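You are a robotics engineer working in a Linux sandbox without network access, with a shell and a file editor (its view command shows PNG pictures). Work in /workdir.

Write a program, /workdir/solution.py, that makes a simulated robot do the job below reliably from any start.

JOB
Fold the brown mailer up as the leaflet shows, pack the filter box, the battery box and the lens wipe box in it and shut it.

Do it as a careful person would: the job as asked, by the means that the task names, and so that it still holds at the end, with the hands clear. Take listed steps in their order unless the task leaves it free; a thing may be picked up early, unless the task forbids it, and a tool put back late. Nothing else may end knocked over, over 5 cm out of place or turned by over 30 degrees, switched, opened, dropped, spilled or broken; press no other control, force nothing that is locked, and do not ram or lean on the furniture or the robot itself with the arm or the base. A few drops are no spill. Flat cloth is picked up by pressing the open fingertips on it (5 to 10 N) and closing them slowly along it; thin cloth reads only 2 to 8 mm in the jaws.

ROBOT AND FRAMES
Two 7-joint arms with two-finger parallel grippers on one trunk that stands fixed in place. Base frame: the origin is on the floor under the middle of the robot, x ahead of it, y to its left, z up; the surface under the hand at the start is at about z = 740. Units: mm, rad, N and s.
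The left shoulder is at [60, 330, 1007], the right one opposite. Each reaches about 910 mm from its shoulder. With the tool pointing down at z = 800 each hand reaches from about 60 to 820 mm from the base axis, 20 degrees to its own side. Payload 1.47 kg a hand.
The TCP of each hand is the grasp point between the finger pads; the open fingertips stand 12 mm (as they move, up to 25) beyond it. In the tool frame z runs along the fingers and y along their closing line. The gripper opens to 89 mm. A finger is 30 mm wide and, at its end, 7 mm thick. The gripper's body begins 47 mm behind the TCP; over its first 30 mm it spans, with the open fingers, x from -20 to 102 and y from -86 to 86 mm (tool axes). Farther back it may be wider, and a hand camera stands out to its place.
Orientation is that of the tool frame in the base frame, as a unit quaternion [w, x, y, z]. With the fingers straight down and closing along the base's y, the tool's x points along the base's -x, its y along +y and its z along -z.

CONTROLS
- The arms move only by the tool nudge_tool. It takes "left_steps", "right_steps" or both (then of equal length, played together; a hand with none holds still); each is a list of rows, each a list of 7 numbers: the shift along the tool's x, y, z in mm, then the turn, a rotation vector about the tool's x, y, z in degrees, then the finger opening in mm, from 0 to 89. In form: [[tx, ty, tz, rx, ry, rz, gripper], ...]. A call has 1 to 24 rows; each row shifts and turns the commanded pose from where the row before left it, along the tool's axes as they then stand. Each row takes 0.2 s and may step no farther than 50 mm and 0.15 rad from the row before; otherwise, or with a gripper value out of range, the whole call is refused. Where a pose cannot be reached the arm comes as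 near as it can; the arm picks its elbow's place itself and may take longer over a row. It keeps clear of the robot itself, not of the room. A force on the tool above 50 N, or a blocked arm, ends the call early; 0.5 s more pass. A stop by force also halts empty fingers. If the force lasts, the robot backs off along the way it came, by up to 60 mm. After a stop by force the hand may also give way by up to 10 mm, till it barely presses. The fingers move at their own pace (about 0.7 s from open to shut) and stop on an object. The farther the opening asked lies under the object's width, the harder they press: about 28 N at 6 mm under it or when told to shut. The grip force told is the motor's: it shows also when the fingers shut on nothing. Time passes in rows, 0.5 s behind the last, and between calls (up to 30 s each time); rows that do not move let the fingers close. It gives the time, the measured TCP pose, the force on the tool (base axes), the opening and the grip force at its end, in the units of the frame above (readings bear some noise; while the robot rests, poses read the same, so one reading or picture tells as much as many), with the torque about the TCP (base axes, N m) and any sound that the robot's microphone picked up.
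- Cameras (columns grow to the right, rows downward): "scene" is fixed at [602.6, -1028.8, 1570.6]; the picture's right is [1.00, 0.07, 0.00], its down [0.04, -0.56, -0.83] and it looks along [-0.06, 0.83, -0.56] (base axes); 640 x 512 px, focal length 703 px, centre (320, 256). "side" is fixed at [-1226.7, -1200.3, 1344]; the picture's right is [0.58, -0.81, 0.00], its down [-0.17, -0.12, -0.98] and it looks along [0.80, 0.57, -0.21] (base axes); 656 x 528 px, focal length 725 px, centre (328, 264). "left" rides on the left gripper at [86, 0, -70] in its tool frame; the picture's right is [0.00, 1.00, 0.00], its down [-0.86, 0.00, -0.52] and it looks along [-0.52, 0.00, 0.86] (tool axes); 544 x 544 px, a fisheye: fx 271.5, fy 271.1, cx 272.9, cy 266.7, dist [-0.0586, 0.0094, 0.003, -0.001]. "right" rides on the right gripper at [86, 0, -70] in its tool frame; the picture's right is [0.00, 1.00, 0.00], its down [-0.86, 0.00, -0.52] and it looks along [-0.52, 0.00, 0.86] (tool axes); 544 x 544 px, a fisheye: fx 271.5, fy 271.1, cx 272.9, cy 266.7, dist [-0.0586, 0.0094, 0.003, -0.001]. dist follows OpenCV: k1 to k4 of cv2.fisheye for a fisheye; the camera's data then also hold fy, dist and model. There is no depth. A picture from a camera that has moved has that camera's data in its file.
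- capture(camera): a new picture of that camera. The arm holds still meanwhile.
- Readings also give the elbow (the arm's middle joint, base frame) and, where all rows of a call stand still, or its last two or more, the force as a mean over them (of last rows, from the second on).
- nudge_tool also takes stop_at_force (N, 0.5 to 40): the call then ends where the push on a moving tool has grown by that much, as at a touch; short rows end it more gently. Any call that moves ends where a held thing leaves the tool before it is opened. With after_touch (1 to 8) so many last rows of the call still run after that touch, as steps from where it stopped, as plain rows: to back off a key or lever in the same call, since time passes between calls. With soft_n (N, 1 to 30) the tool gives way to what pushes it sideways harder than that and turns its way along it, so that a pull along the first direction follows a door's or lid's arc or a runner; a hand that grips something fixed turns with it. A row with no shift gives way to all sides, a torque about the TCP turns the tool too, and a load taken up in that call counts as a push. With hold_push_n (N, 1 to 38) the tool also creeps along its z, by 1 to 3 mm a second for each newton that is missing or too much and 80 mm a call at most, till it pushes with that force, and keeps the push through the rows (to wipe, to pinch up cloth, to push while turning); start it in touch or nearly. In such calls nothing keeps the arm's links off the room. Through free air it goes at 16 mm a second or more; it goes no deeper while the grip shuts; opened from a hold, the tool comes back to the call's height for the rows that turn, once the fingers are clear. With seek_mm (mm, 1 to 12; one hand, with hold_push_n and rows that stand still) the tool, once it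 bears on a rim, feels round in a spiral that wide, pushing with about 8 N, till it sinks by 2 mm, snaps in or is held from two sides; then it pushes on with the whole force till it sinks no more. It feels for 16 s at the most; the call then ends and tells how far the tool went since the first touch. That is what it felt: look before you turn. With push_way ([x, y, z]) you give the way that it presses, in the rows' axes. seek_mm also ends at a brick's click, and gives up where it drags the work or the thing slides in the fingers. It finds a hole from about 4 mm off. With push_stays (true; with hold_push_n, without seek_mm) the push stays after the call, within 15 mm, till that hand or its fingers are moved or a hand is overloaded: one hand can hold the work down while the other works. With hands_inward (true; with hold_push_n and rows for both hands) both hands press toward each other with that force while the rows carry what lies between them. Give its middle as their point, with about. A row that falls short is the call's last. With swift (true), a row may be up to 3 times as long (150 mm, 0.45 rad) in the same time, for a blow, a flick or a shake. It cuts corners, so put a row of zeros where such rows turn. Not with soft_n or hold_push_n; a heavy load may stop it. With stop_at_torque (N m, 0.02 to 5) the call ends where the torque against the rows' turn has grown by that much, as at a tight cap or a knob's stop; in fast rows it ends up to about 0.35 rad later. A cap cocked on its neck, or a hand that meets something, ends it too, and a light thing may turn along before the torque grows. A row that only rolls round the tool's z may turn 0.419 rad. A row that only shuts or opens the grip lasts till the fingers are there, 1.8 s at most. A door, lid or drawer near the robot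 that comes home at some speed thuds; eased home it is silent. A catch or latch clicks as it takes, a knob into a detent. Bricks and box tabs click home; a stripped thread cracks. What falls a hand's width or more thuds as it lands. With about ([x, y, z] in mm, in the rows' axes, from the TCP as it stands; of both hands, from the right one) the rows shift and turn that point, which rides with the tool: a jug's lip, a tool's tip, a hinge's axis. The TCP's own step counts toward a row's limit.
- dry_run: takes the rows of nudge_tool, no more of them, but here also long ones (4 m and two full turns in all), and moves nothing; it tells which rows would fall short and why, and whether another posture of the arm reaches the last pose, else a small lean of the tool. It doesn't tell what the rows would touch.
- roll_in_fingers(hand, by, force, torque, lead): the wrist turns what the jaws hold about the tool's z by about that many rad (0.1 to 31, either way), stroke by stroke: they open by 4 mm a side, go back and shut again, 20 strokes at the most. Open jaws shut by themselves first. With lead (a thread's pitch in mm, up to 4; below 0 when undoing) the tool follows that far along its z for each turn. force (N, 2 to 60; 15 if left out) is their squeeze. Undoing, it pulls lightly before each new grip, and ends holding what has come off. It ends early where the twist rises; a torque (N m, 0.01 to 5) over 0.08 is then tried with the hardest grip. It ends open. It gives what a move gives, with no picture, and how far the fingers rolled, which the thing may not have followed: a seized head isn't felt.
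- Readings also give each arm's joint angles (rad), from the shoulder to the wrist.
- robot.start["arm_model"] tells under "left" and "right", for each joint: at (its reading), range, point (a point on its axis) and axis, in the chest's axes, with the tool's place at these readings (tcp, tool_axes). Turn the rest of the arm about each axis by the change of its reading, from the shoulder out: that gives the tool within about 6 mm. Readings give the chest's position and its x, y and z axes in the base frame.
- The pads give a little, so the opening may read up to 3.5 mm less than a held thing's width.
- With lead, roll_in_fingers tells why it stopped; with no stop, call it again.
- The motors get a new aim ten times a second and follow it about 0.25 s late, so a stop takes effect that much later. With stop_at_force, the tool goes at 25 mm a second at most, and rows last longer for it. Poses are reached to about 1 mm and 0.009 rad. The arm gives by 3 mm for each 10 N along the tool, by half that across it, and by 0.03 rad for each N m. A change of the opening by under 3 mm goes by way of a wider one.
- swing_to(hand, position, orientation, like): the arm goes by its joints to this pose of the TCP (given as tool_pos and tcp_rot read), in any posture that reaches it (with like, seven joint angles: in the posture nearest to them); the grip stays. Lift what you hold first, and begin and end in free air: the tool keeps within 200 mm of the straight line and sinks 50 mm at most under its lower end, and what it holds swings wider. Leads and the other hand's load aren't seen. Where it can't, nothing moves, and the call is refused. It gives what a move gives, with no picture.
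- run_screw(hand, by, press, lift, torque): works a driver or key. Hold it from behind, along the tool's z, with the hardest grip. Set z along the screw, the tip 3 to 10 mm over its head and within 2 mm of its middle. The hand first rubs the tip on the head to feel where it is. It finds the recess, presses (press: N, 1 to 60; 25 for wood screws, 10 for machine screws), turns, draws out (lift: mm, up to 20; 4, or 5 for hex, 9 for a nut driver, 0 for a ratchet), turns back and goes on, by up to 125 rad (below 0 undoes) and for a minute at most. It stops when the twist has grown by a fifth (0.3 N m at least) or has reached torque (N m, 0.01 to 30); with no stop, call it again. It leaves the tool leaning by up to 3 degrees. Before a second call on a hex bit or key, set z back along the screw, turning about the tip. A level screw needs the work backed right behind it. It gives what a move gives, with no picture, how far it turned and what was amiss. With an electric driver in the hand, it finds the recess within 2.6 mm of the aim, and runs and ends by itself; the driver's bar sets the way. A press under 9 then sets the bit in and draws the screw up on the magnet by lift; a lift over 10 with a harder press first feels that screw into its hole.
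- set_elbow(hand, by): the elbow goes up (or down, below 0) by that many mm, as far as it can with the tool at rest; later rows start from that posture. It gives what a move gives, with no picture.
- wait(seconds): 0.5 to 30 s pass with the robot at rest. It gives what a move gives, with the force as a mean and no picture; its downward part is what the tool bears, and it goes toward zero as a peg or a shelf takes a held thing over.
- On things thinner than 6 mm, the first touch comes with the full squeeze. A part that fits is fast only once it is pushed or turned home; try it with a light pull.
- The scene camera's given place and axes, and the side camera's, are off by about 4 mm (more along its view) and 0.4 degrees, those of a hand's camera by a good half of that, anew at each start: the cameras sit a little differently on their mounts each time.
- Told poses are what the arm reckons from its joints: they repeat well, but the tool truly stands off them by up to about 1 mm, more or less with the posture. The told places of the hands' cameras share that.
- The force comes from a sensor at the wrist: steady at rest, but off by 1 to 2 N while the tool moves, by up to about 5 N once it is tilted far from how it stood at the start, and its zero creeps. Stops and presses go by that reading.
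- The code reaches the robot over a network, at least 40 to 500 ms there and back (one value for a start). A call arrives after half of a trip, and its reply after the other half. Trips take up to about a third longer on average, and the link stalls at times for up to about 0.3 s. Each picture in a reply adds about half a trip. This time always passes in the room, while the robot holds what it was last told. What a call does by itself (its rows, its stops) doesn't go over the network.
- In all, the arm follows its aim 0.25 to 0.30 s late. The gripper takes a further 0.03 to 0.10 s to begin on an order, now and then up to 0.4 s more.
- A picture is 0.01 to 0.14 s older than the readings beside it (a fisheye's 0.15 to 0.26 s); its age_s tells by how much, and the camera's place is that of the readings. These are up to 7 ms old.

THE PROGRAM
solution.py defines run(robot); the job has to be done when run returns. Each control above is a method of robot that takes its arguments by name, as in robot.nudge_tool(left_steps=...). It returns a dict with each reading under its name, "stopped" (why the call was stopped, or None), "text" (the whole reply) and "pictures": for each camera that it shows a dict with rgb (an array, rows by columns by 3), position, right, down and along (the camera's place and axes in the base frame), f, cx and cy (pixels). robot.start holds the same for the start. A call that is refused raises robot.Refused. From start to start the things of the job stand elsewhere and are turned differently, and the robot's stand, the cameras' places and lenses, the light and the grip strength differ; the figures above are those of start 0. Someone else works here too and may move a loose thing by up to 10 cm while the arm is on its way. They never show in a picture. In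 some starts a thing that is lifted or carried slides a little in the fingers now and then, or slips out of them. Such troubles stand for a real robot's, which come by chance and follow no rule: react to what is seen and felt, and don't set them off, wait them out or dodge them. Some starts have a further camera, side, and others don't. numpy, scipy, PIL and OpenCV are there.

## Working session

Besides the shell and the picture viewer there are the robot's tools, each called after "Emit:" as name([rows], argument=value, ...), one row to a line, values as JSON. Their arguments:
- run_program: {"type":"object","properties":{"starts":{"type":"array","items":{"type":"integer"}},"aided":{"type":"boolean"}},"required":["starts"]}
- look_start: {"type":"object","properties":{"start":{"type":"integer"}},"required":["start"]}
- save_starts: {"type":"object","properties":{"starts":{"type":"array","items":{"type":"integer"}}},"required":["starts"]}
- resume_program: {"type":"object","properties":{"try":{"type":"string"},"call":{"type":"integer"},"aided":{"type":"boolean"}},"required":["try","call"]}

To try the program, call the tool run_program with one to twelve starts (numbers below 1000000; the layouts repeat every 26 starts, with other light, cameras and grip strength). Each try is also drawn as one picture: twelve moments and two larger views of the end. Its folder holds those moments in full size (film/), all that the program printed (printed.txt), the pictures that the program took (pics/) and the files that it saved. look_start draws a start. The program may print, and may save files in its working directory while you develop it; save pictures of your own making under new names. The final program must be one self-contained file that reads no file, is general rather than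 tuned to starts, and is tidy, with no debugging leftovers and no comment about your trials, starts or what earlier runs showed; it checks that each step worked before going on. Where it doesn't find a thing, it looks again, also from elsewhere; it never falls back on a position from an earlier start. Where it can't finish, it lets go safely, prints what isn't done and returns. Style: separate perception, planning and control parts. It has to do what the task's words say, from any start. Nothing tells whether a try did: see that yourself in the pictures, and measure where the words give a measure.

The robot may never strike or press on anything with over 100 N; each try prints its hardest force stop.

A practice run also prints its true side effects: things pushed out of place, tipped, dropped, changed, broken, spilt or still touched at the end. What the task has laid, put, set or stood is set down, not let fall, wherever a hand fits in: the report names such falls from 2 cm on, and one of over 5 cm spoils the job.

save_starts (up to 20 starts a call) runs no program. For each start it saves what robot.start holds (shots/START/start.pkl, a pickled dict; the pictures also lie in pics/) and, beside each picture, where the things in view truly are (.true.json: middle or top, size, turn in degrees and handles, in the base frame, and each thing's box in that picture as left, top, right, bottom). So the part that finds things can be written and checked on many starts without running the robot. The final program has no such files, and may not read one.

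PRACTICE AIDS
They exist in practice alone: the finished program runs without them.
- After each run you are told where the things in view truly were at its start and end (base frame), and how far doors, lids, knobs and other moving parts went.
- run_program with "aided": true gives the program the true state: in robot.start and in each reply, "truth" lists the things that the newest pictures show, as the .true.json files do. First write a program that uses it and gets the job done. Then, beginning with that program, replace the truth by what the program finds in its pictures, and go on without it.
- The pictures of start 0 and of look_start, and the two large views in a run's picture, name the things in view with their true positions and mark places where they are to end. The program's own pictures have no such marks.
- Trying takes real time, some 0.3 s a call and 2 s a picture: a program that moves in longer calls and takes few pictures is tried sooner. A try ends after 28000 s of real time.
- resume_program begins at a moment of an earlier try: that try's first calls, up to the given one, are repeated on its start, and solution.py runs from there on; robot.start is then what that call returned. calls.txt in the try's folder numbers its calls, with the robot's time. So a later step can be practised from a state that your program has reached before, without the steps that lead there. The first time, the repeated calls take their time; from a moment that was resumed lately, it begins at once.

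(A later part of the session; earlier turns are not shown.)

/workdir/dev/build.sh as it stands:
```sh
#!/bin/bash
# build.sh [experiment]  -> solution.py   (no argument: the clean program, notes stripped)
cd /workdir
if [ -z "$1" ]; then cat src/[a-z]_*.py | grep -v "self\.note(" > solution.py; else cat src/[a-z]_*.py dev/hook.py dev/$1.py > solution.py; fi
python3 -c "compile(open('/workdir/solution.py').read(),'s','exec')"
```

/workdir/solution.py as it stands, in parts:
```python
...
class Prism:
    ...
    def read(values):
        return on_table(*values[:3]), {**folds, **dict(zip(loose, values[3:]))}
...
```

```bash
cd /workdir && sed -n 1,330p src/f_job.py
```

```text
# ---------------------------------------------------------------------------
# The job
# ---------------------------------------------------------------------------

# Where the hands stand to look over the table: x, the y between them, how far out, and whether they look outward.
STATIONS = ((520, 0, 260, True), (520, 0, 120, False), (600, -40, 380, True), (400, 0, 200, True))


class Job:
    def __init__(self, robot):
        self.body = Body(robot)
        self.errors = {hand: np.zeros(6) for hand in HANDS}
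        self.shoulders = np.array([self.body.arms[hand].points[0, :2] for hand in HANDS])
        self.room = None
        self.frame = None
        self.folds = {}
        self.items = {}
        self.inside = {}
        self.lid_gap = math.inf

    # Looking

    def view(self, hand):
        return View(self.body.picture(hand), self.errors[hand])

    def views(self, x, middle, out, outward):
        self.body.stand_both({hand: lookout(hand, x, middle, out, outward) for hand in HANDS})
        self.body.open_wide(HANDS)
        return [self.view(hand) for hand in HANDS]

    def survey(self):
        """Finds the flat blank, the items and what bounds the table, and learns how the cameras sit."""
        views = self.views(*STATIONS[0])
        for station in STATIONS[1:]:
            views += self.views(*station)
            frame = find_blank(views)
            room = None if frame is None else find_room(views, frame)
            items = {name: find_item(views, name) for name in ITEMS}
            if room and all(items.values()):
                self.frame, self.room, self.items = frame, room, items
                self.note("survey", room.edge, *self.errors.values())
                return
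        missing = [name for name in ITEMS if not items[name]]
        raise Trouble(f"the {missing[0] if missing else 'mailer'} was not found")

    def look(self, expected=None):
        """Measures the mailer anew; expected names the creases that should have new angles by now."""
        for back, out in ((100, 125), (40, 200), (150, 150)):
            views = self.views(self.frame[0, 3] - back, self.frame[1, 3], out, False)
            found = measure_mailer(views, self.frame, self.folds, expected or {})
            if found:
                self.frame, self.folds = found
                self.note("look")
                return views
        raise Trouble("the mailer does not look as it should")

    def look_inside(self):
        """Notes where the items lie that are in the mailer, in its frame."""
        views = self.look()
        walls = dict(zip(PANELS, mailer_parts(self.frame, self.folds)))
        views = [view.past([walls["front"]] + [walls[name] for name in roll_folds(hand, 0, 0, 0)])
                 for hand, view in zip(HANDS, views)]
        for name in ITEMS:
            item = (find_item(views, name, TABLE_TOP + CARD, wholly=False)
                    or find_item(views, name, TABLE_TOP + CARD + 20, wholly=False))
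            if item:
                x, y, _ = place_of(inverse(self.frame) @ item.frame)
                if abs(x) < FLOOR_X - 10 and abs(y) < FLOOR_Y - 8:
                    self.items[name], self.inside[name] = item, (x, y)
                    self.note("inside", name, x, y, item.share * 100, item.size.height)

    def find(self, name):
        """Looks for an item all over the table."""
        views = []
        for station in STATIONS:
            views += self.views(*station)
            self.items[name] = find_item(views, name)
            if self.items[name]:
                return
        raise Trouble(f"the {name} was not found")

    # Moving about

    def placed(self, path):
        return [(self.frame @ m, opening) for m, opening in path]

    def go(self, hand, path, **options):
        self.body.go(hand, self.placed(path), **options)

    def where(self, hand):
        return inverse(self.frame) @ self.body.aim[hand]

    def felt(self, hand):
        return self.frame[:3, :3].T @ self.body.force(hand)

    def low(self, hand):
        return self.body.aim[hand][2, 3] < TABLE_TOP + CRUISE - 30

    def posture(self, hand, tools):
        arm = self.body.arms[hand]
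        return best_posture(arm, self.body.joints(hand), [overhead(arm, tools[0])] + tools)

    def enter(self, hand, tools, opening):
        """Brings a hand over the first of these poses, in a posture that suits them all."""
        joints, cost = self.posture(hand, tools)
        self.note("enter", hand, cost)
        if cost > 6.0:
            raise Trouble(f"the {hand} arm does not reach its work")
        self.body.swing(hand, overhead(self.body.arms[hand], tools[0]), joints)
        self.body.opening[hand] = opening

    def come(self, hand, path):
        """Like enter, for a path on the mailer; the other hand makes way if it has nothing to do."""
        if not self.low(OTHER[hand]):
            self.park(OTHER[hand])
        self.enter(hand, [self.frame @ m for m, _ in path], path[0][1])

    def rise(self, hand, distance=60.0):
        self.body.unpress(hand)
        away = drawn_back(self.body.aim[hand], distance)
        self.body.go(hand, [(away, None), (overhead(self.body.arms[hand], away), None)])

    def park(self, hand):
        if SIDE[hand] * (self.frame[1, 3] - self.body.aim[hand][1, 3]) < 290:
            self.body.stand(hand, lookout(hand, 340, self.frame[1, 3], 320, True))

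    def back_off(self):
        """Lets go of everything and takes both hands up. The light mailer is held down until the last."""
        body = self.body
        for hand in sorted(HANDS, key=lambda hand: hand in body.pressed):
            body.aim[hand] = body.pose(hand)
            body.pressed.pop(hand, None)
            if self.low(hand):
                if body.holding(hand):
                    body.touch(hand, shifted(body.aim[hand], (TABLE_TOP - body.aim[hand][2, 3]) * Z), step=5.0)
                if body.width(hand) > 1.5:
                    body.grip(hand, body.width(hand) + 16)
                self.rise(hand, 80)

    def attempt(self, step, *arguments):
        """Tries a step. Tells whether it went through; if not, the hands are taken clear."""
        try:
            step(*arguments)
            return True
        except Trouble as trouble:
            print(f"Trying again: {trouble}.")
            self.back_off()
            return False

    # Clearing the way and sliding the blank into place

    def arrange(self):
        self.survey()
        goal = work_place(self.room, self.items)
        for _ in range(12):
            place = place_of(self.frame)
            there = np.linalg.norm((place - goal)[:2]) < 8 and abs(wrap(place[2] - goal[2])) < 2.5
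            route = place[None] if there else slide_route(self.room, self.shoulders, place, goal, self.items)
            needed = needed_space(route)
            blocking = [name for name in ITEMS if self.hindering(name, needed)]
            self.note("arrange", goal, len(route), *blocking)
            for name in sorted(blocking, key=lambda name: -nearest(needed, self.items[name])):
                if self.hindering(name, needed):
                    self.attempt(self.put_aside, name, needed)
            if there and not blocking:
                return
            if not blocking:
                self.attempt(self.slide, *first_stretch(self.room, self.shoulders, route))
            self.survey()
        raise Trouble("the blank could not be slid to where it can be folded")

    def others(self, name):
        return [item for other, item in self.items.items() if other != name]

    def hindering(self, name, needed):
        item = self.items[name]
        return (nearest(needed, item) < 10
                or any(nearest(other.frame[:2, 3], item) < 55 for other in self.others(name)))

    def slide(self, cage, route):
        body = self.body
        if len(route) < 2:
            raise Trouble("the hands cannot get at the blank")
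        corners = sorted(cage, key=lambda corner: -carry(on_table(*route[0]), corner)[1])
        paths = {}
        for hand, corner in zip(HANDS, corners):
            def cost(camera):
                tools = [m for m, _ in caging_path(corner, camera, route, 0.0)]
                return self.posture(hand, tools)[1] + 0.2 * crowding(self.room, tools)
            camera = min((Y, -Y), key=cost)
            paths[hand] = caging_path(corner, camera, route, 0.0)
            self.come(hand, [(inverse(self.frame) @ m, opening) for m, opening in paths[hand]])
            body.go(hand, [(shifted(paths[hand][0][0], height * Z), 0.0) for height in (120, 32)])
            body.touch(hand, shifted(paths[hand][0][0], -5 * Z))
            height = body.aim[hand][2, 3] - paths[hand][0][0][2, 3]
            self.note("cage", hand, height)
            paths[hand] = caging_path(corner, camera, route, height - 0.5)
            if height > 6:
                break
        else:
            body.together({hand: paths[hand][:2] for hand in HANDS}, step=3)
            self.note("caged", *[body.force(hand) for hand in HANDS])
            body.together({hand: paths[hand][2:-1] for hand in HANDS}, step=12, turn=4)
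            self.note("slid", *[body.force(hand) for hand in HANDS])
            body.together({hand: paths[hand][-1:] for hand in HANDS}, step=3)
        for hand in paths:
            self.rise(hand)

    # Handling the items

    def hand_for(self, name):
        return "left" if self.items[name].frame[1, 3] > self.frame[1, 3] else "right"

    def best_grip(self, name, grips, route):
        """Of the sides from which an item can be taken and these grips: the cost, the item so turned, the grasp."""
        item, options = self.items[name], []
        for way in ways_round(item):
            for grip in grips:
                grasp = item_grasp(item.size, *grip)
                tools = [m @ grasp for m in route(way)]
                nearby = [shifted(tools[0], 150 * Z)] + tools[:5]
                cost = (self.posture(self.hand_for(name), tools)[1] + 0.002 * apart(tools[0], tools[-1])[1]
                        + 0.2 * crowding(self.room, nearby, self.frame if self.folds else None))
                options.append((cost, way, grasp))
        return min(options, key=lambda option: option[0])

    def pick(self, name, grips, route):
        """Grips an item. Returns the hand and the tool's poses along the route from there on."""
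        body, hand, item = self.body, self.hand_for(name), self.items[name]
        _, way, grasp = self.best_grip(name, grips, route)
        self.park(OTHER[hand])
        self.enter(hand, [m @ grasp for m in route(way)], OPEN)
        for _ in range(4):
            body.go(hand, [(shifted(way @ grasp, 70 * Z), OPEN)])
            seen = find_item([self.view(hand)], name)
            if seen is None:
                raise Trouble(f"the {name} is not where it was")
            self.items[name] = seen
            planned, way = way, min(ways_round(seen), key=lambda m: apart(m, way)[1])
            distance, angle = apart(planned, way)
            self.note("hover", name, distance, angle, seen.share * 100)
            if distance > 40 or angle > 20 or seen.size != item.size:
                raise Trouble(f"the {name} has moved")
            if distance > 12:
                continue
            opening = item.size.width + 26
            body.go(hand, [(shifted(way @ grasp, 60 * Z), opening)])
            if not body.touch(hand, way @ grasp, 4.0, 5.0) or body.aim[hand][2, 3] < (way @ grasp)[2, 3] + 2:
                body.grip(hand, item.size.width - 6)
                self.note("gripped", body.width(hand))
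                if abs(body.width(hand) - item.size.width) < 4:
                    return hand, [m @ grasp for m in route(way)[1:]]
            body.grip(hand, opening)
        raise Trouble(f"the {name} could not be gripped")

    def transfer(self, name, grips, route):
        """Carries an item along a route and sets it down by feel, for it may have slid in the fingers."""
        body = self.body
        hand, tools = self.pick(name, grips, route)
        width = body.width(hand)
        body.go(hand, [(m, None) for m in tools[:-1]] + [(shifted(tools[-1], 26 * Z), None)], step=25)
        if abs(body.width(hand) - width) > 4:
            raise Trouble(f"the {name} slipped out")
        body.touch(hand, shifted(tools[-1], -3 * Z), step=4.0)
        self.note("set down", body.aim[hand][:3, 3] - tools[-1][:3, 3], body.width(hand))
        body.grip(hand, width + 9)
        body.go(hand, [(shifted(tools[-1], 45 * Z), None)], step=15)
        return hand

    def move_to(self, name, place):
        """Moves an item to a place on the table, turned so that its hand takes it up again easily."""
        yaw = -90 - 40 * SIDE[self.hand_for(name)]
        self.rise(self.transfer(name, [(0, 10), (0, -10)], lambda way: aside_path(way, place, yaw)))
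        self.items[name] = self.items[name]._replace(frame=on_table(*place, yaw))

    def put_aside(self, name, needed):
        shoulder = self.shoulders[HANDS.index(self.hand_for(name))]
        place = spare_place(self.room, shoulder, needed, self.items[name], self.others(name))
        if place is None:
            raise Trouble(f"there is no other place for the {name}")
        self.move_to(name, place)

    def put_in(self, name, slot):
        def route(way):
            return carrying_path(self.frame, slot, way)
        grips = [(slot.grip_at, slot.tilt)]
        if self.best_grip(name, grips, route)[0] > 3.5:
            self.move_to(name, staging_place(self.room, self.frame, SIDE[self.hand_for(name)], self.others(name)))
        hand = self.transfer(name, grips, route)
        if slot.pushed_to is not None:
            self.body.grip(hand, 0)
            self.push(hand, pushing_path(slot, self.items[name].size, slot.x, slot.y))
        self.rise(hand, 90)

    def push(self, hand, path):
        over, behind, push, away = path
        self.go(hand, over, step=15)
        if self.body.touch(hand, self.frame @ behind, 4.0, 5.0):
            raise Trouble("a finger came down on something in the mailer")
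        self.go(hand, push, step=4)
        self.note("pushed", self.felt(hand))
        self.go(hand, away, step=15)

    def push_on(self, name, x, y, beyond):
        hand, path = "right", pushing_path(SLOTS[name], self.items[name].size, x, y, beyond)
        self.come(hand, path[0] + path[2])
        self.go(hand, [(shifted(path[0][0][0], 100 * Z), 0.0)])
        self.push(hand, path)
        self.rise(hand, 90)

    def draw_back(self, name, slot, x):
        body, hand, size = self.body, "right", self.items[name].size
        over, beside, draw = drawing_path(slot, size, x)
        self.come(hand, over + draw)
        self.go(hand, over)
        if body.touch(hand, self.frame @ beside, 4.0, 5.0):
            raise Trouble("a finger came down on something in the mailer")
        body.grip(hand, size.width - 6)
        self.go(hand, draw, step=3)
        body.grip(hand, size.width + 9)
        self.rise(hand, 110)

    def pack(self, name):
        """Gets an item into the mailer and to its place there."""
        slot = SLOTS[name]
        if slot.pushed_to is None:
            slot = slot_between(slot, [(self.items[other].size, x, y) for other, (x, y) in self.inside.items()])
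        for _ in range(8):
            self.attempt(self.put_in, name, slot)
            self.look_inside()
```

```bash
cd /workdir && sed -n 331,620p src/f_job.py
```

```text
            if name in self.inside:
                break
            self.find(name)
        else:
            raise Trouble(f"the {name} could not be packed")
        for _ in range(3):
            x, y = self.inside[name]
            short = 0.0 if slot.pushed_to is None else (slot.pushed_to - x) * math.copysign(1.0, slot.pushed_to)
            if short > 3.0:
                self.attempt(self.push_on, name, x, y, short if short < 8 else 0.0)
            elif slot.pushed_to is None and y < slot.y - 4:
                self.attempt(self.draw_back, name, slot, x)
            else:
                break
            self.look_inside()

    # Folding

    def hold(self, hand, spot, force=24.0):
        """Presses the mailer on the table with the shut fingers."""
        self.come(hand, [(spot, 0.0)])
        self.go(hand, [(shifted(spot, 100 * Z), 0.0), (shifted(spot, 6 * Z), 0.0)])
        if not self.body.touch(hand, self.frame @ shifted(spot, -6 * Z)):
            raise Trouble("the mailer is not under the hand")
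        self.note("touched", self.where(hand)[:3, 3] - spot[:3, 3])
        self.body.press(hand, force)
        self.note("held", self.where(hand)[:3, 3] - spot[:3, 3], self.body.force(hand))

    def lift(self, hand, crease, camera, pin, then):
        """Raises a flat panel by its edge. The path that is to follow decides the posture."""
        def at(beyond, drop):
            tip = crease.at(crease.reach + beyond, 0) - drop * Z
            return crease.finger(tip, LIFT_LEAN, camera, LIFT_OPENING)
        self.come(hand, [at(8, 0)] + then)
        self.go(hand, [at(8, -90)])
        if self.folds.get(crease.name, 0.0) > 22:
            return
        self.go(hand, [at(8, -6)])
        free = self.felt(hand)
        self.body.touch(hand, self.frame @ at(8, 7)[0])
        drop = at(8, 0)[0][2, 3] - self.where(hand)[2, 3] + 0.7
        self.go(hand, [at(8, drop), at(-5, drop)], step=3)
        for _ in range(3):
            push = (self.felt(hand) - free) @ crease.out
            self.note("lift", drop, self.felt(hand) - free, self.felt(OTHER[hand]))
            if abs(push - pin) < 1.5:
                break
            crease.point += crease.out * (push - pin) / 2.0
            self.go(hand, [at(-5, drop)], step=3)
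        path = lifting_path(crease, camera, drop)
        self.go(hand, path[:6], step=4)
        self.note("lifting", self.felt(hand) - free)
        self.go(hand, path[6:], step=6)

    def check_card(self, hand, what):
        self.note("grasp", what, self.body.width(hand), self.felt(hand))
        if not 1.2 < self.body.width(hand) < 6.0:
            raise Trouble(f"the {hand} hand did not get hold of the {what}")

    def overbend(self, hand, there, back, seconds=5.0):
        """Holds a crease bent past its mark until it has taken the fold, and eases it back."""
        self.go(hand, there, step=10, turn=5)
        self.body.wait(seconds)
        self.note("peak", self.felt(hand))
        self.go(hand, back, step=10, turn=5)

    def raise_wall(self, wall):
        end = END[wall]
        crease = Crease(f"right {wall} ear", along=end * (FLOOR_Y + 26))
        there, back = wall_path(wall)
        self.hold("left", wall_hold(wall))
        self.lift("right", crease, end * Y, 8.0, there)
        self.go("right", shovel_path(crease, end * Y, 60) + [ear_grasp(wall, 0, 60, LIFT_OPENING)], step=8)
        self.body.pinch("right")
        self.check_card("right", "ear")
        self.rise("left")
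        self.park("left")
        self.overbend("right", there, back, 6.0)
        self.body.grip("right", 30)
        self.rise("right")

    def hold_floor(self, hand):
        self.hold(hand, floor_hold(hand))

    def hold_ears(self, hand):
        path = squaring_path(hand)
        self.come(hand, path)
        self.go(hand, path[:2])
        self.go(hand, path[2:-1], step=1.5)
        self.note("square", self.body.width(hand), self.felt(hand))
        if not self.body.touch(hand, self.frame @ path[-1][0], 4.0):
            raise Trouble("the ears are not under the hand")
        self.note("touched", self.where(hand)[:3, 3], self.felt(hand))
        self.body.press(hand, 12.0)
        self.note("held", self.where(hand)[:3, 3], self.felt(hand))

    def fold_ear(self, hand, wall):
        there, back = ear_path(hand, wall)
        self.come(hand, there)
        self.go(hand, there[:2])
        self.go(hand, there[2:], step=8)
        self.note("ear", self.felt(hand))
        self.body.wait(4)
        self.go(hand, back, step=10)
        self.rise(hand)

    def raise_side(self, hand):
        crease = Crease(f"{hand} inner")
        there, back = side_path(hand)
        self.lift(hand, crease, Y, 9.0, there)
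        self.go(hand, shovel_path(crease, Y, 75) + [inner_grasp(hand, 0, 67, LIFT_OPENING)], step=8)
        self.body.pinch(hand)
        self.check_card(hand, "side wall")
        self.overbend(hand, there, back, 3.0)
        self.body.grip(hand, 30)
        self.rise(hand)

    def roll_side(self, hand, ease):
        """Rolls a side wall over the ears; ease is how far the holding hand gives while the ears are caught."""
        body = self.body
        over, down = roll_path(hand, self.folds)
        self.come(hand, over + down)
        self.go(hand, over[:2])
        self.go(hand, over[2:], step=8, turn=4)
        self.note("over", self.felt(hand))
        free = body.force(hand)
        if ease:
            body.work(OTHER[hand], [(shifted(body.aim[OTHER[hand]], ease * Z), None)], step=2)
        self.note("eased", self.felt(OTHER[hand]))
        locked = False
        with contextlib.suppress(Trouble):
            body.work(hand, self.placed(down), step=4, turn=4)
            locked = any(self.lock_roll(hand, free) for _ in range(3))
        if locked:
            body.grip(hand, 30)
        else:
            body.work(hand, self.placed(unroll_path(hand)), step=6, turn=4)
        self.rise(hand)

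    def lock_roll(self, hand, free):
        """Presses a rolled wall's tabs into the floor with the palm. Tells whether they clicked."""
        body, clicks = self.body, self.body.clicks
        body.grip(hand, 0)
        self.note("pinch", body.width(hand), self.felt(hand))
        body.settle(hand)
        self.note("soft", body.width(hand), self.felt(hand), self.where(hand)[:3, 3])
        pinched, height = body.aim[hand], self.where(hand)[2, 3]
        body.grip(hand, 12)
        body.work(hand, [(shifted(pinched, (PALM_DOWN - height) * Z), None)], step=3)
        body.grip(hand, 7.8)
        body.load(hand, 39, free, TABLE_TOP + PALM_DOWN - 10)
        body.wait(3)
        self.note("pressed", body.clicks - clicks, self.felt(hand))
        body.work(hand, [(body.pose(hand), None)], step=3)
        if body.clicks == clicks:
            body.grip(hand, 12)
            body.work(hand, [(pinched, None)], step=3)
        return body.clicks > clicks

    def fold_wings(self):
        body = self.body
        paths = {hand: wing_path(hand, self.folds["lid"], self.folds.get(f"{hand} wing", 0.0)) for hand in HANDS}
        for hand in HANDS:
            self.enter(hand, [self.frame @ m for m, _ in paths[hand][0] + paths[hand][1]], 44.0)
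        body.together({hand: self.placed(paths[hand][0]) for hand in HANDS}, step=25)
        body.pinch(*HANDS)
        for hand in HANDS:
            self.check_card(hand, "wing")
        body.together({hand: self.placed(paths[hand][1]) for hand in HANDS}, step=6, turn=4)
        self.note("wings", *[self.felt(hand) for hand in HANDS])

    def let_go(self, hand):
        self.body.grip(hand, 24)
        self.rise(hand, 70)

    def fold_flaps(self, hand):
        """One hand keeps the lid lowered by its wing until the other has taken the tuck flap."""
        lid = self.folds["lid"]
        if lid < HANDOVER - 10:
            self.fold_wings()
            self.let_go(hand)
            lid = HANDOVER
        reach, lower, bend, back = tuck_path(hand, lid, self.folds.get("tuck", 0.0))
        self.come(hand, reach + lower + bend)
        self.go(hand, reach, step=25)
        self.body.pinch(hand)
        self.check_card(hand, "tuck flap")
        if self.low(OTHER[hand]):
            self.let_go(OTHER[hand])
        self.hold(OTHER[hand], rim_hold(OTHER[hand]), 20.0)
        self.overbend(hand, lower, bend[:1])
        self.overbend(hand, bend[1:], back)
        self.let_go(hand)
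        self.rise(OTHER[hand])

    def shut_lid(self, hand):
        path = closing_path(hand)
        self.hold(OTHER[hand], rim_hold(OTHER[hand]), 20.0)
        self.come(hand, path)
        self.go(hand, path[:1])
        self.body.work(hand, self.placed(path[1:]), step=4, turn=3)
        spot = tool_pose(vec(0, -42, RIM - 1), Z, SIDE[hand] * X)
        self.body.work(hand, self.placed([(shifted(spot, 6 * Z), 0.0)]), step=4, turn=3)
        self.body.touch(hand, self.frame @ spot, 9.0)
        self.body.wait(6)
        self.lid_gap = self.where(hand)[2, 3] - spot[2, 3]
        self.note("pressed", self.where(hand)[:3, 3] - spot[:3, 3], self.felt(hand))
        self.rise(hand)
        self.rise(OTHER[hand])

    def square_up(self):
        """Presses the front and the back wall upright again, which shutting the lid may have pushed outward."""
        paths = {hand: clamp_path(wall) for hand, wall in zip(HANDS, END)}
        for hand in HANDS:
            self.come(hand, paths[hand])
            self.go(hand, paths[hand][:2])
        self.body.move({hand: self.placed(paths[hand][2:3]) for hand in HANDS}, step=2, stop_at_force=9)
        self.note("clamped", *[self.felt(hand) for hand in HANDS])
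        self.body.together({hand: self.placed(paths[hand][3:4]) for hand in HANDS}, step=3)
        self.body.together({hand: self.placed(paths[hand][4:]) for hand in HANDS})

    def achieve(self, what, expected, least, step, *arguments):
        """Repeats a step until the creases named in least are seen to be bent that far."""
        for _ in range(3):
            self.attempt(step, *arguments)
            self.look(expected)
            if all(self.folds[name] > angle for name, angle in least.items()):
                return
        raise Trouble(f"the {what} could not be folded")

    def with_floor_held(self, step, hand, *arguments):
        self.hold_floor(OTHER[hand])
        step(hand, *arguments)
        self.rise(OTHER[hand])

    def walls(self):
        for wall in END:
            expected = {wall: 78, f"right {wall} ear": 12, **({"lid": 0} if wall == "back" else {})}
            self.achieve(f"{wall} wall", expected, {wall: 62}, self.raise_wall, wall)

    def fold_ears(self, hand):
        for wall in END:
            self.fold_ear(hand, wall)

    def ears(self):
        for hand in HANDS:
            names = [f"{hand} {wall} ear" for wall in END]
            self.achieve(f"{hand} ears", dict.fromkeys(names, 82), dict.fromkeys(names, 60),
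                         self.with_floor_held, self.fold_ears, hand)

    def sides(self):
        for hand in ("right", "left"):
            self.achieve(f"{hand} side wall", roll_folds(hand, 44, 2, 26), {f"{hand} outer": 30},
                         self.with_floor_held, self.raise_side, hand)

    def roll_first_side(self, hand):
        self.hold_ears(OTHER[hand])
        self.roll_side(hand, 7.0)
        self.rise(OTHER[hand])

    def rolls(self):
        for hand, step in (("right", (self.roll_first_side, "right")), ("left", (self.with_floor_held, self.roll_side, "left", 0.0))):
            expected = {"front": 88, "back": 88, f"{hand} front ear": 90, f"{hand} back ear": 90, **roll_folds(hand, 90, 90, 90)}
            self.achieve(f"{hand} side wall", expected, {f"{hand} outer": 80, f"{hand} inner": 70}, *step)

    def packing(self):
        for name in SLOTS:
            self.pack(name)

    def closing(self):
        wings = {f"{hand} wing": 88 for hand in HANDS}
        self.achieve("lid's flaps", {"lid": 52, "tuck": 48, **wings}, {"lid": 36, "tuck": 30}, self.fold_flaps, "right")
        self.achieve("lid", {"lid": 90, "tuck": 90}, {"lid": 76, "tuck": 76}, self.shut_lid, "right")
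        if min(self.folds[wall] for wall in END) < 87:
            self.attempt(self.square_up)
            self.look(dict.fromkeys(END, 90))
        if self.lid_gap > 6:
            raise Trouble("the lid does not go all the way down")


def run(robot):
    job = Job(robot)
    try:
        for step in (job.arrange, job.walls, job.ears, job.sides, job.rolls, job.packing, job.closing):
            step()
        print("The mailer is folded, packed and shut.")
    except Trouble as trouble:
        print(f"Not done: {trouble}.")
        with contextlib.suppress(Trouble):
            job.back_off()
```

```bash
cd /workdir && dev/build.sh && cat > /tmp/lint.py <<'EOF'
import ast,sys,collections
src=open('/workdir/solution.py').read()
t=ast.parse(src)
loads=collections.Counter()
for n in ast.walk(t):
    if isinstance(n,ast.Name) and isinstance(n.ctx,ast.Load): loads[n.id]+=1
    if isinstance(n,ast.Attribute) and isinstance(n.ctx,ast.Load): loads[n.attr]+=1
for n in ast.walk(t):
    if isinstance(n,(ast.FunctionDef,ast.ClassDef)) and not loads[n.name] and not n.name.startswith('__'): print('unused def',n.name)
    if isinstance(n,ast.Attribute) and isinstance(n.ctx,ast.Store) and not loads[n.attr]: print('unused attr',n.attr)
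    if isinstance(n,(ast.Import,ast.ImportFrom)):
        for a in n.names:
            if not loads[a.asname or a.name]: print('unused import',a.name)
for n in t.body:
    if isinstance(n,(ast.Assign,ast.AugAssign)):
        for m in ast.walk(n):
            if isinstance(m,ast.Name) and isinstance(m.ctx,ast.Store) and not loads[m.id]: print('unused global',m.id)
for f in ast.walk(t):
    if isinstance(f,ast.FunctionDef):
        l={m.id for m in ast.walk(f) if isinstance(m,ast.Name) and isinstance(m.ctx,ast.Load)}
        s={m.id for m in ast.walk(f) if isinstance(m,ast.Name) and isinstance(m.ctx,ast.Store)}|{a.arg for a in f.args.args}
        for x in s-l-{'_','self'}: print('unused local',f.name,x)
for i,l in enumerate(src.splitlines(),1):
    if len(l)>120: print(i,len(l),l.strip()[:70])
print('no doc:',[f.name for f in ast.walk(t) if isinstance(f,(ast.FunctionDef,ast.ClassDef)) and not ast.get_docstring(f) and f.end_lineno-f.lineno>4 and not f.name.startswith('__')])
EOF
python3 /tmp/lint.py; grep -n -B3 "^# -----" solution.py | head -80; cat dev/hook.py dev/x0.py
```

```text
unused def run
unused global WALL
293 123 across, down = np.moveaxis((np.dstack(np.indices(rgb.shape[:2])[::-1])
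407 164 The outline is sought within each of the reaches in turn. With calibra
427 128 found = [find_edges(view, tint, parts, max(2, round(reach * scale))) f
462 123 scores = sum(sample(view.clear * (2 * mask - 1), view.project(placed))
463 123 return min((frames[i] for i in np.argsort(-scores)[:30]), key=lambda m
507 127 spots = points[(colour > 0.4) & (np.linalg.norm(points - points[amount
521 124 if not wholly or any(shape.any() and view.clear[shape].mean() > 0.97 f
560 121 leaflet = TABLE.drawn([cv2.convexHull(np.float32(np.vstack([spots, spo
654 121 for lean, twist in ((0.5, 0.0), (0.5, -0.5), (0.5, 0.5), (0.5, -1.0), 
707 126 return min((vec(x, y, -90) for x in np.arange(closest, max(closest, 53
711 126 """For each step from one of the blank's places to the next, the margi
776 122 return np.vstack([spread_out(route, np.vstack([BLANK, *(1.1 * np.array
783 124 taken[tuple(np.clip(np.round((needed - (TABLE.x0, TABLE.y0)) / GRAIN).
952 131 stops = [(0, 15), (0, 30), (0, 45), (0, 60), (0, 75), (0, 88), (0, 98)
984 121 (57, 114, 55, 33), (64, 114, 55, 33), (72, 113, 55, 27), (78, 90, 52, 
1008 121 return slot._replace(x=float(np.clip(np.mean(sides), -10, 10)), y=floa
1052 126 (42, 0, -200), (-42, 0, -200), (0, 42, -200)) for y in (-width, width)
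1072 124 return resting(tool_pose(vec(middle - behind, min(y, slot.y), z), vec(
1816 134 for hand, step in (("right", (self.roll_first_side, "right")), ("left"
1817 129 expected = {"front": 88, "back": 88, f"{hand} front ear": 90, f"{hand}
no doc: ['pose', 'silhouette', 'steps_along', 'Job', 'run', 'misses', 'cost', 'call', 'swing', 'arrange', 'slide', 'put_aside', 'put_in', 'push', 'push_on', 'draw_back', 'raise_wall', 'hold_ears', 'fold_ear', 'raise_side', 'fold_wings', 'shut_lid', 'closing']
12-import numpy as np
13-from scipy.spatial.transform import Rotation
14-
15:# ---------------------------------------------------------------------------
16-# Geometry
17:# ---------------------------------------------------------------------------
--
103-    return math.degrees(math.atan2(m[1, 0], m[0, 0]))
104-
105-
106:# ---------------------------------------------------------------------------
107-# Models: the mailer, the gripper, the arm
108:# ---------------------------------------------------------------------------
--
222-            joints = np.clip(joints + step * min(1.0, 0.4 / np.abs(step).max()), self.low, self.high)
223-        return joints, float(np.linalg.norm(miss))
224-
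225:# ---------------------------------------------------------------------------
226-# Perception
227:# ---------------------------------------------------------------------------
--
560-        leaflet = TABLE.drawn([cv2.convexHull(np.float32(np.vstack([spots, spots + (400, 0), spots + (0, 400)])))[:, 0]])
561-    table = seen & (x > edge) & (y > ends.max(initial=TABLE.y0)) & (y < LEFT_LIMIT)
562-    return Room(edge, distances(~table), np.minimum(distances(leaflet), 1000.0) - 30.0)
563:# ---------------------------------------------------------------------------
564-# Planning
565:# ---------------------------------------------------------------------------
--
1081-        return pose((x, y, z)) @ item_grasp(size, 0, 0)
1082-    front, back, opening = 19 - FLOOR_Y, slot.y + slot.grip_at, size.width + 14
1083-    return [(at(front, 2 * CARRY), opening), (at(front, CARD + 30), opening)], at(front, CARD), [(at(back, CARD), None)]
1084:# ---------------------------------------------------------------------------
1085-# Control
1086:# ---------------------------------------------------------------------------
--
1252-        hands = [hand for hand in hands if self.width(hand) < OPEN - 5]
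1253-        if hands:
1254-            self.move({hand: [(self.aim[hand], OPEN)] for hand in hands})
1255:# ---------------------------------------------------------------------------
1256-# The job
1257:# ---------------------------------------------------------------------------



import pickle as _pickle, sys as _sys
np.set_printoptions(suppress=True, precision=1, linewidth=200)
AB={'left':'L','right':'R','front':'f','back':'b','inner':'in','outer':'out','wall':'','lid':'lid','tuck':'tuck','flap':'','ear':'e','wing':'w','top':'top'}
_LOG=open('log.txt','w',buffering=1); _PICS=[]; _seen={}; _JOB=[]; _calls=[0]
def _p(*a): print(*a,file=_LOG)
def angles(truth):
    o={}
    for t in truth or []:
        if 'now' in t: o[''.join(AB[x] for x in t['name'].replace('lid wing','wing').split()[2:])]='%.0f'%(t['now']+0.001)
        if t['name']=='brown mailer': o['~']='%d,%d,%d_y%.0f'%(*t['centre'],t['yaw'])+('_t%.0f'%t['tilt'] if t['tilt'] else '')
        if t['name'] in ITEMS: o[t['name'][:3]]='%d,%d,%d_y%.0f'%(*t['centre'],t['yaw'])+('_t%.0f'%t['tilt'] if t['tilt'] else '')
    return o
def _note(self,tag,*v):
    job=_JOB[0]; out=[]; r=job.body.reading
    for k,a in sorted(angles(job.body.robot.truth).items()):
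        if _seen.get(k,'0')!=a and a!='-0': out.append(k+'='+a)
        _seen[k]=a
    _p('%5.1f #%d'%(r['time'],_calls[0]),tag,*[np.round(x,1) if not isinstance(x,str) else x for x in v],'|',*out)
    if tag in('look','survey'): _p('      seen',place_of(job.frame),*['%s=%.0f'%(''.join(AB[x] for x in k.split()),a) for k,a in job.folds.items()])
Job.note=Body.note=_note
def shot(job,*cams):
    for c in cams or ('scene',): job.body.robot.capture(camera=c); job.note('pic',c)
def true_folds(truth):
    return {t['name'][13:].replace(' wall top',' top').replace(' wall','').replace('lid wing','wing').replace(' flap',''):t['now'] for t in truth if 'now' in t}
_STD=('stops so far','time','chest','truth','left_tool_pos','right_tool_pos','left_tcp_rot','right_tcp_rot','left_force','right_force','left_mean','right_mean','left_torque','right_torque','left_width','right_width','left_finger','right_finger','left_joint','right_joint','left_elbow','right_elbow','left_still','right_still','left joints allow','right joints allow','head pan')
class _Spy:
    def __init__(s,r): s._r=r; s.start=r.start; s.Refused=r.Refused; s.truth=r.start.get('truth')
    def __getattr__(s,n):
        f=getattr(s._r,n)
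        def g(*a,**k):
            _calls[0]+=1
            r=f(*a,**k); s.truth=r.get('truth')
            if n!='capture':
                if r['left_elbow'][1]>362: _p('   ## elbow',_calls[0],n,r['left_elbow'][1],r['left_tool_pos'])
                for l in r['text'].split('\n'):
                    if l.strip() and not l.startswith(_STD) and 'stop_at_force' not in k: _p('   >>',l[:150])
            else:
                job=_JOB[0]
                with open('pics.pkl','ab') as o: _pickle.dump(dict(call=_calls[0],hand=k['camera'],pic=r['pictures'][k['camera']],truth=r.get('truth'),frame=job.frame,folds=dict(job.folds),err={h:e.copy() for h,e in job.errors.items()}),o)
            return r
        return g
_init=Job.__init__
def _inited(self,robot): _JOB[:]=[self]; _init(self,_Spy(robot))
Job.__init__=_inited
_tinit=Trouble.__init__
def _trouble(self,*a): _p('   !! TROUBLE',*a); _tinit(self,*a)
Trouble.__init__=_trouble
```

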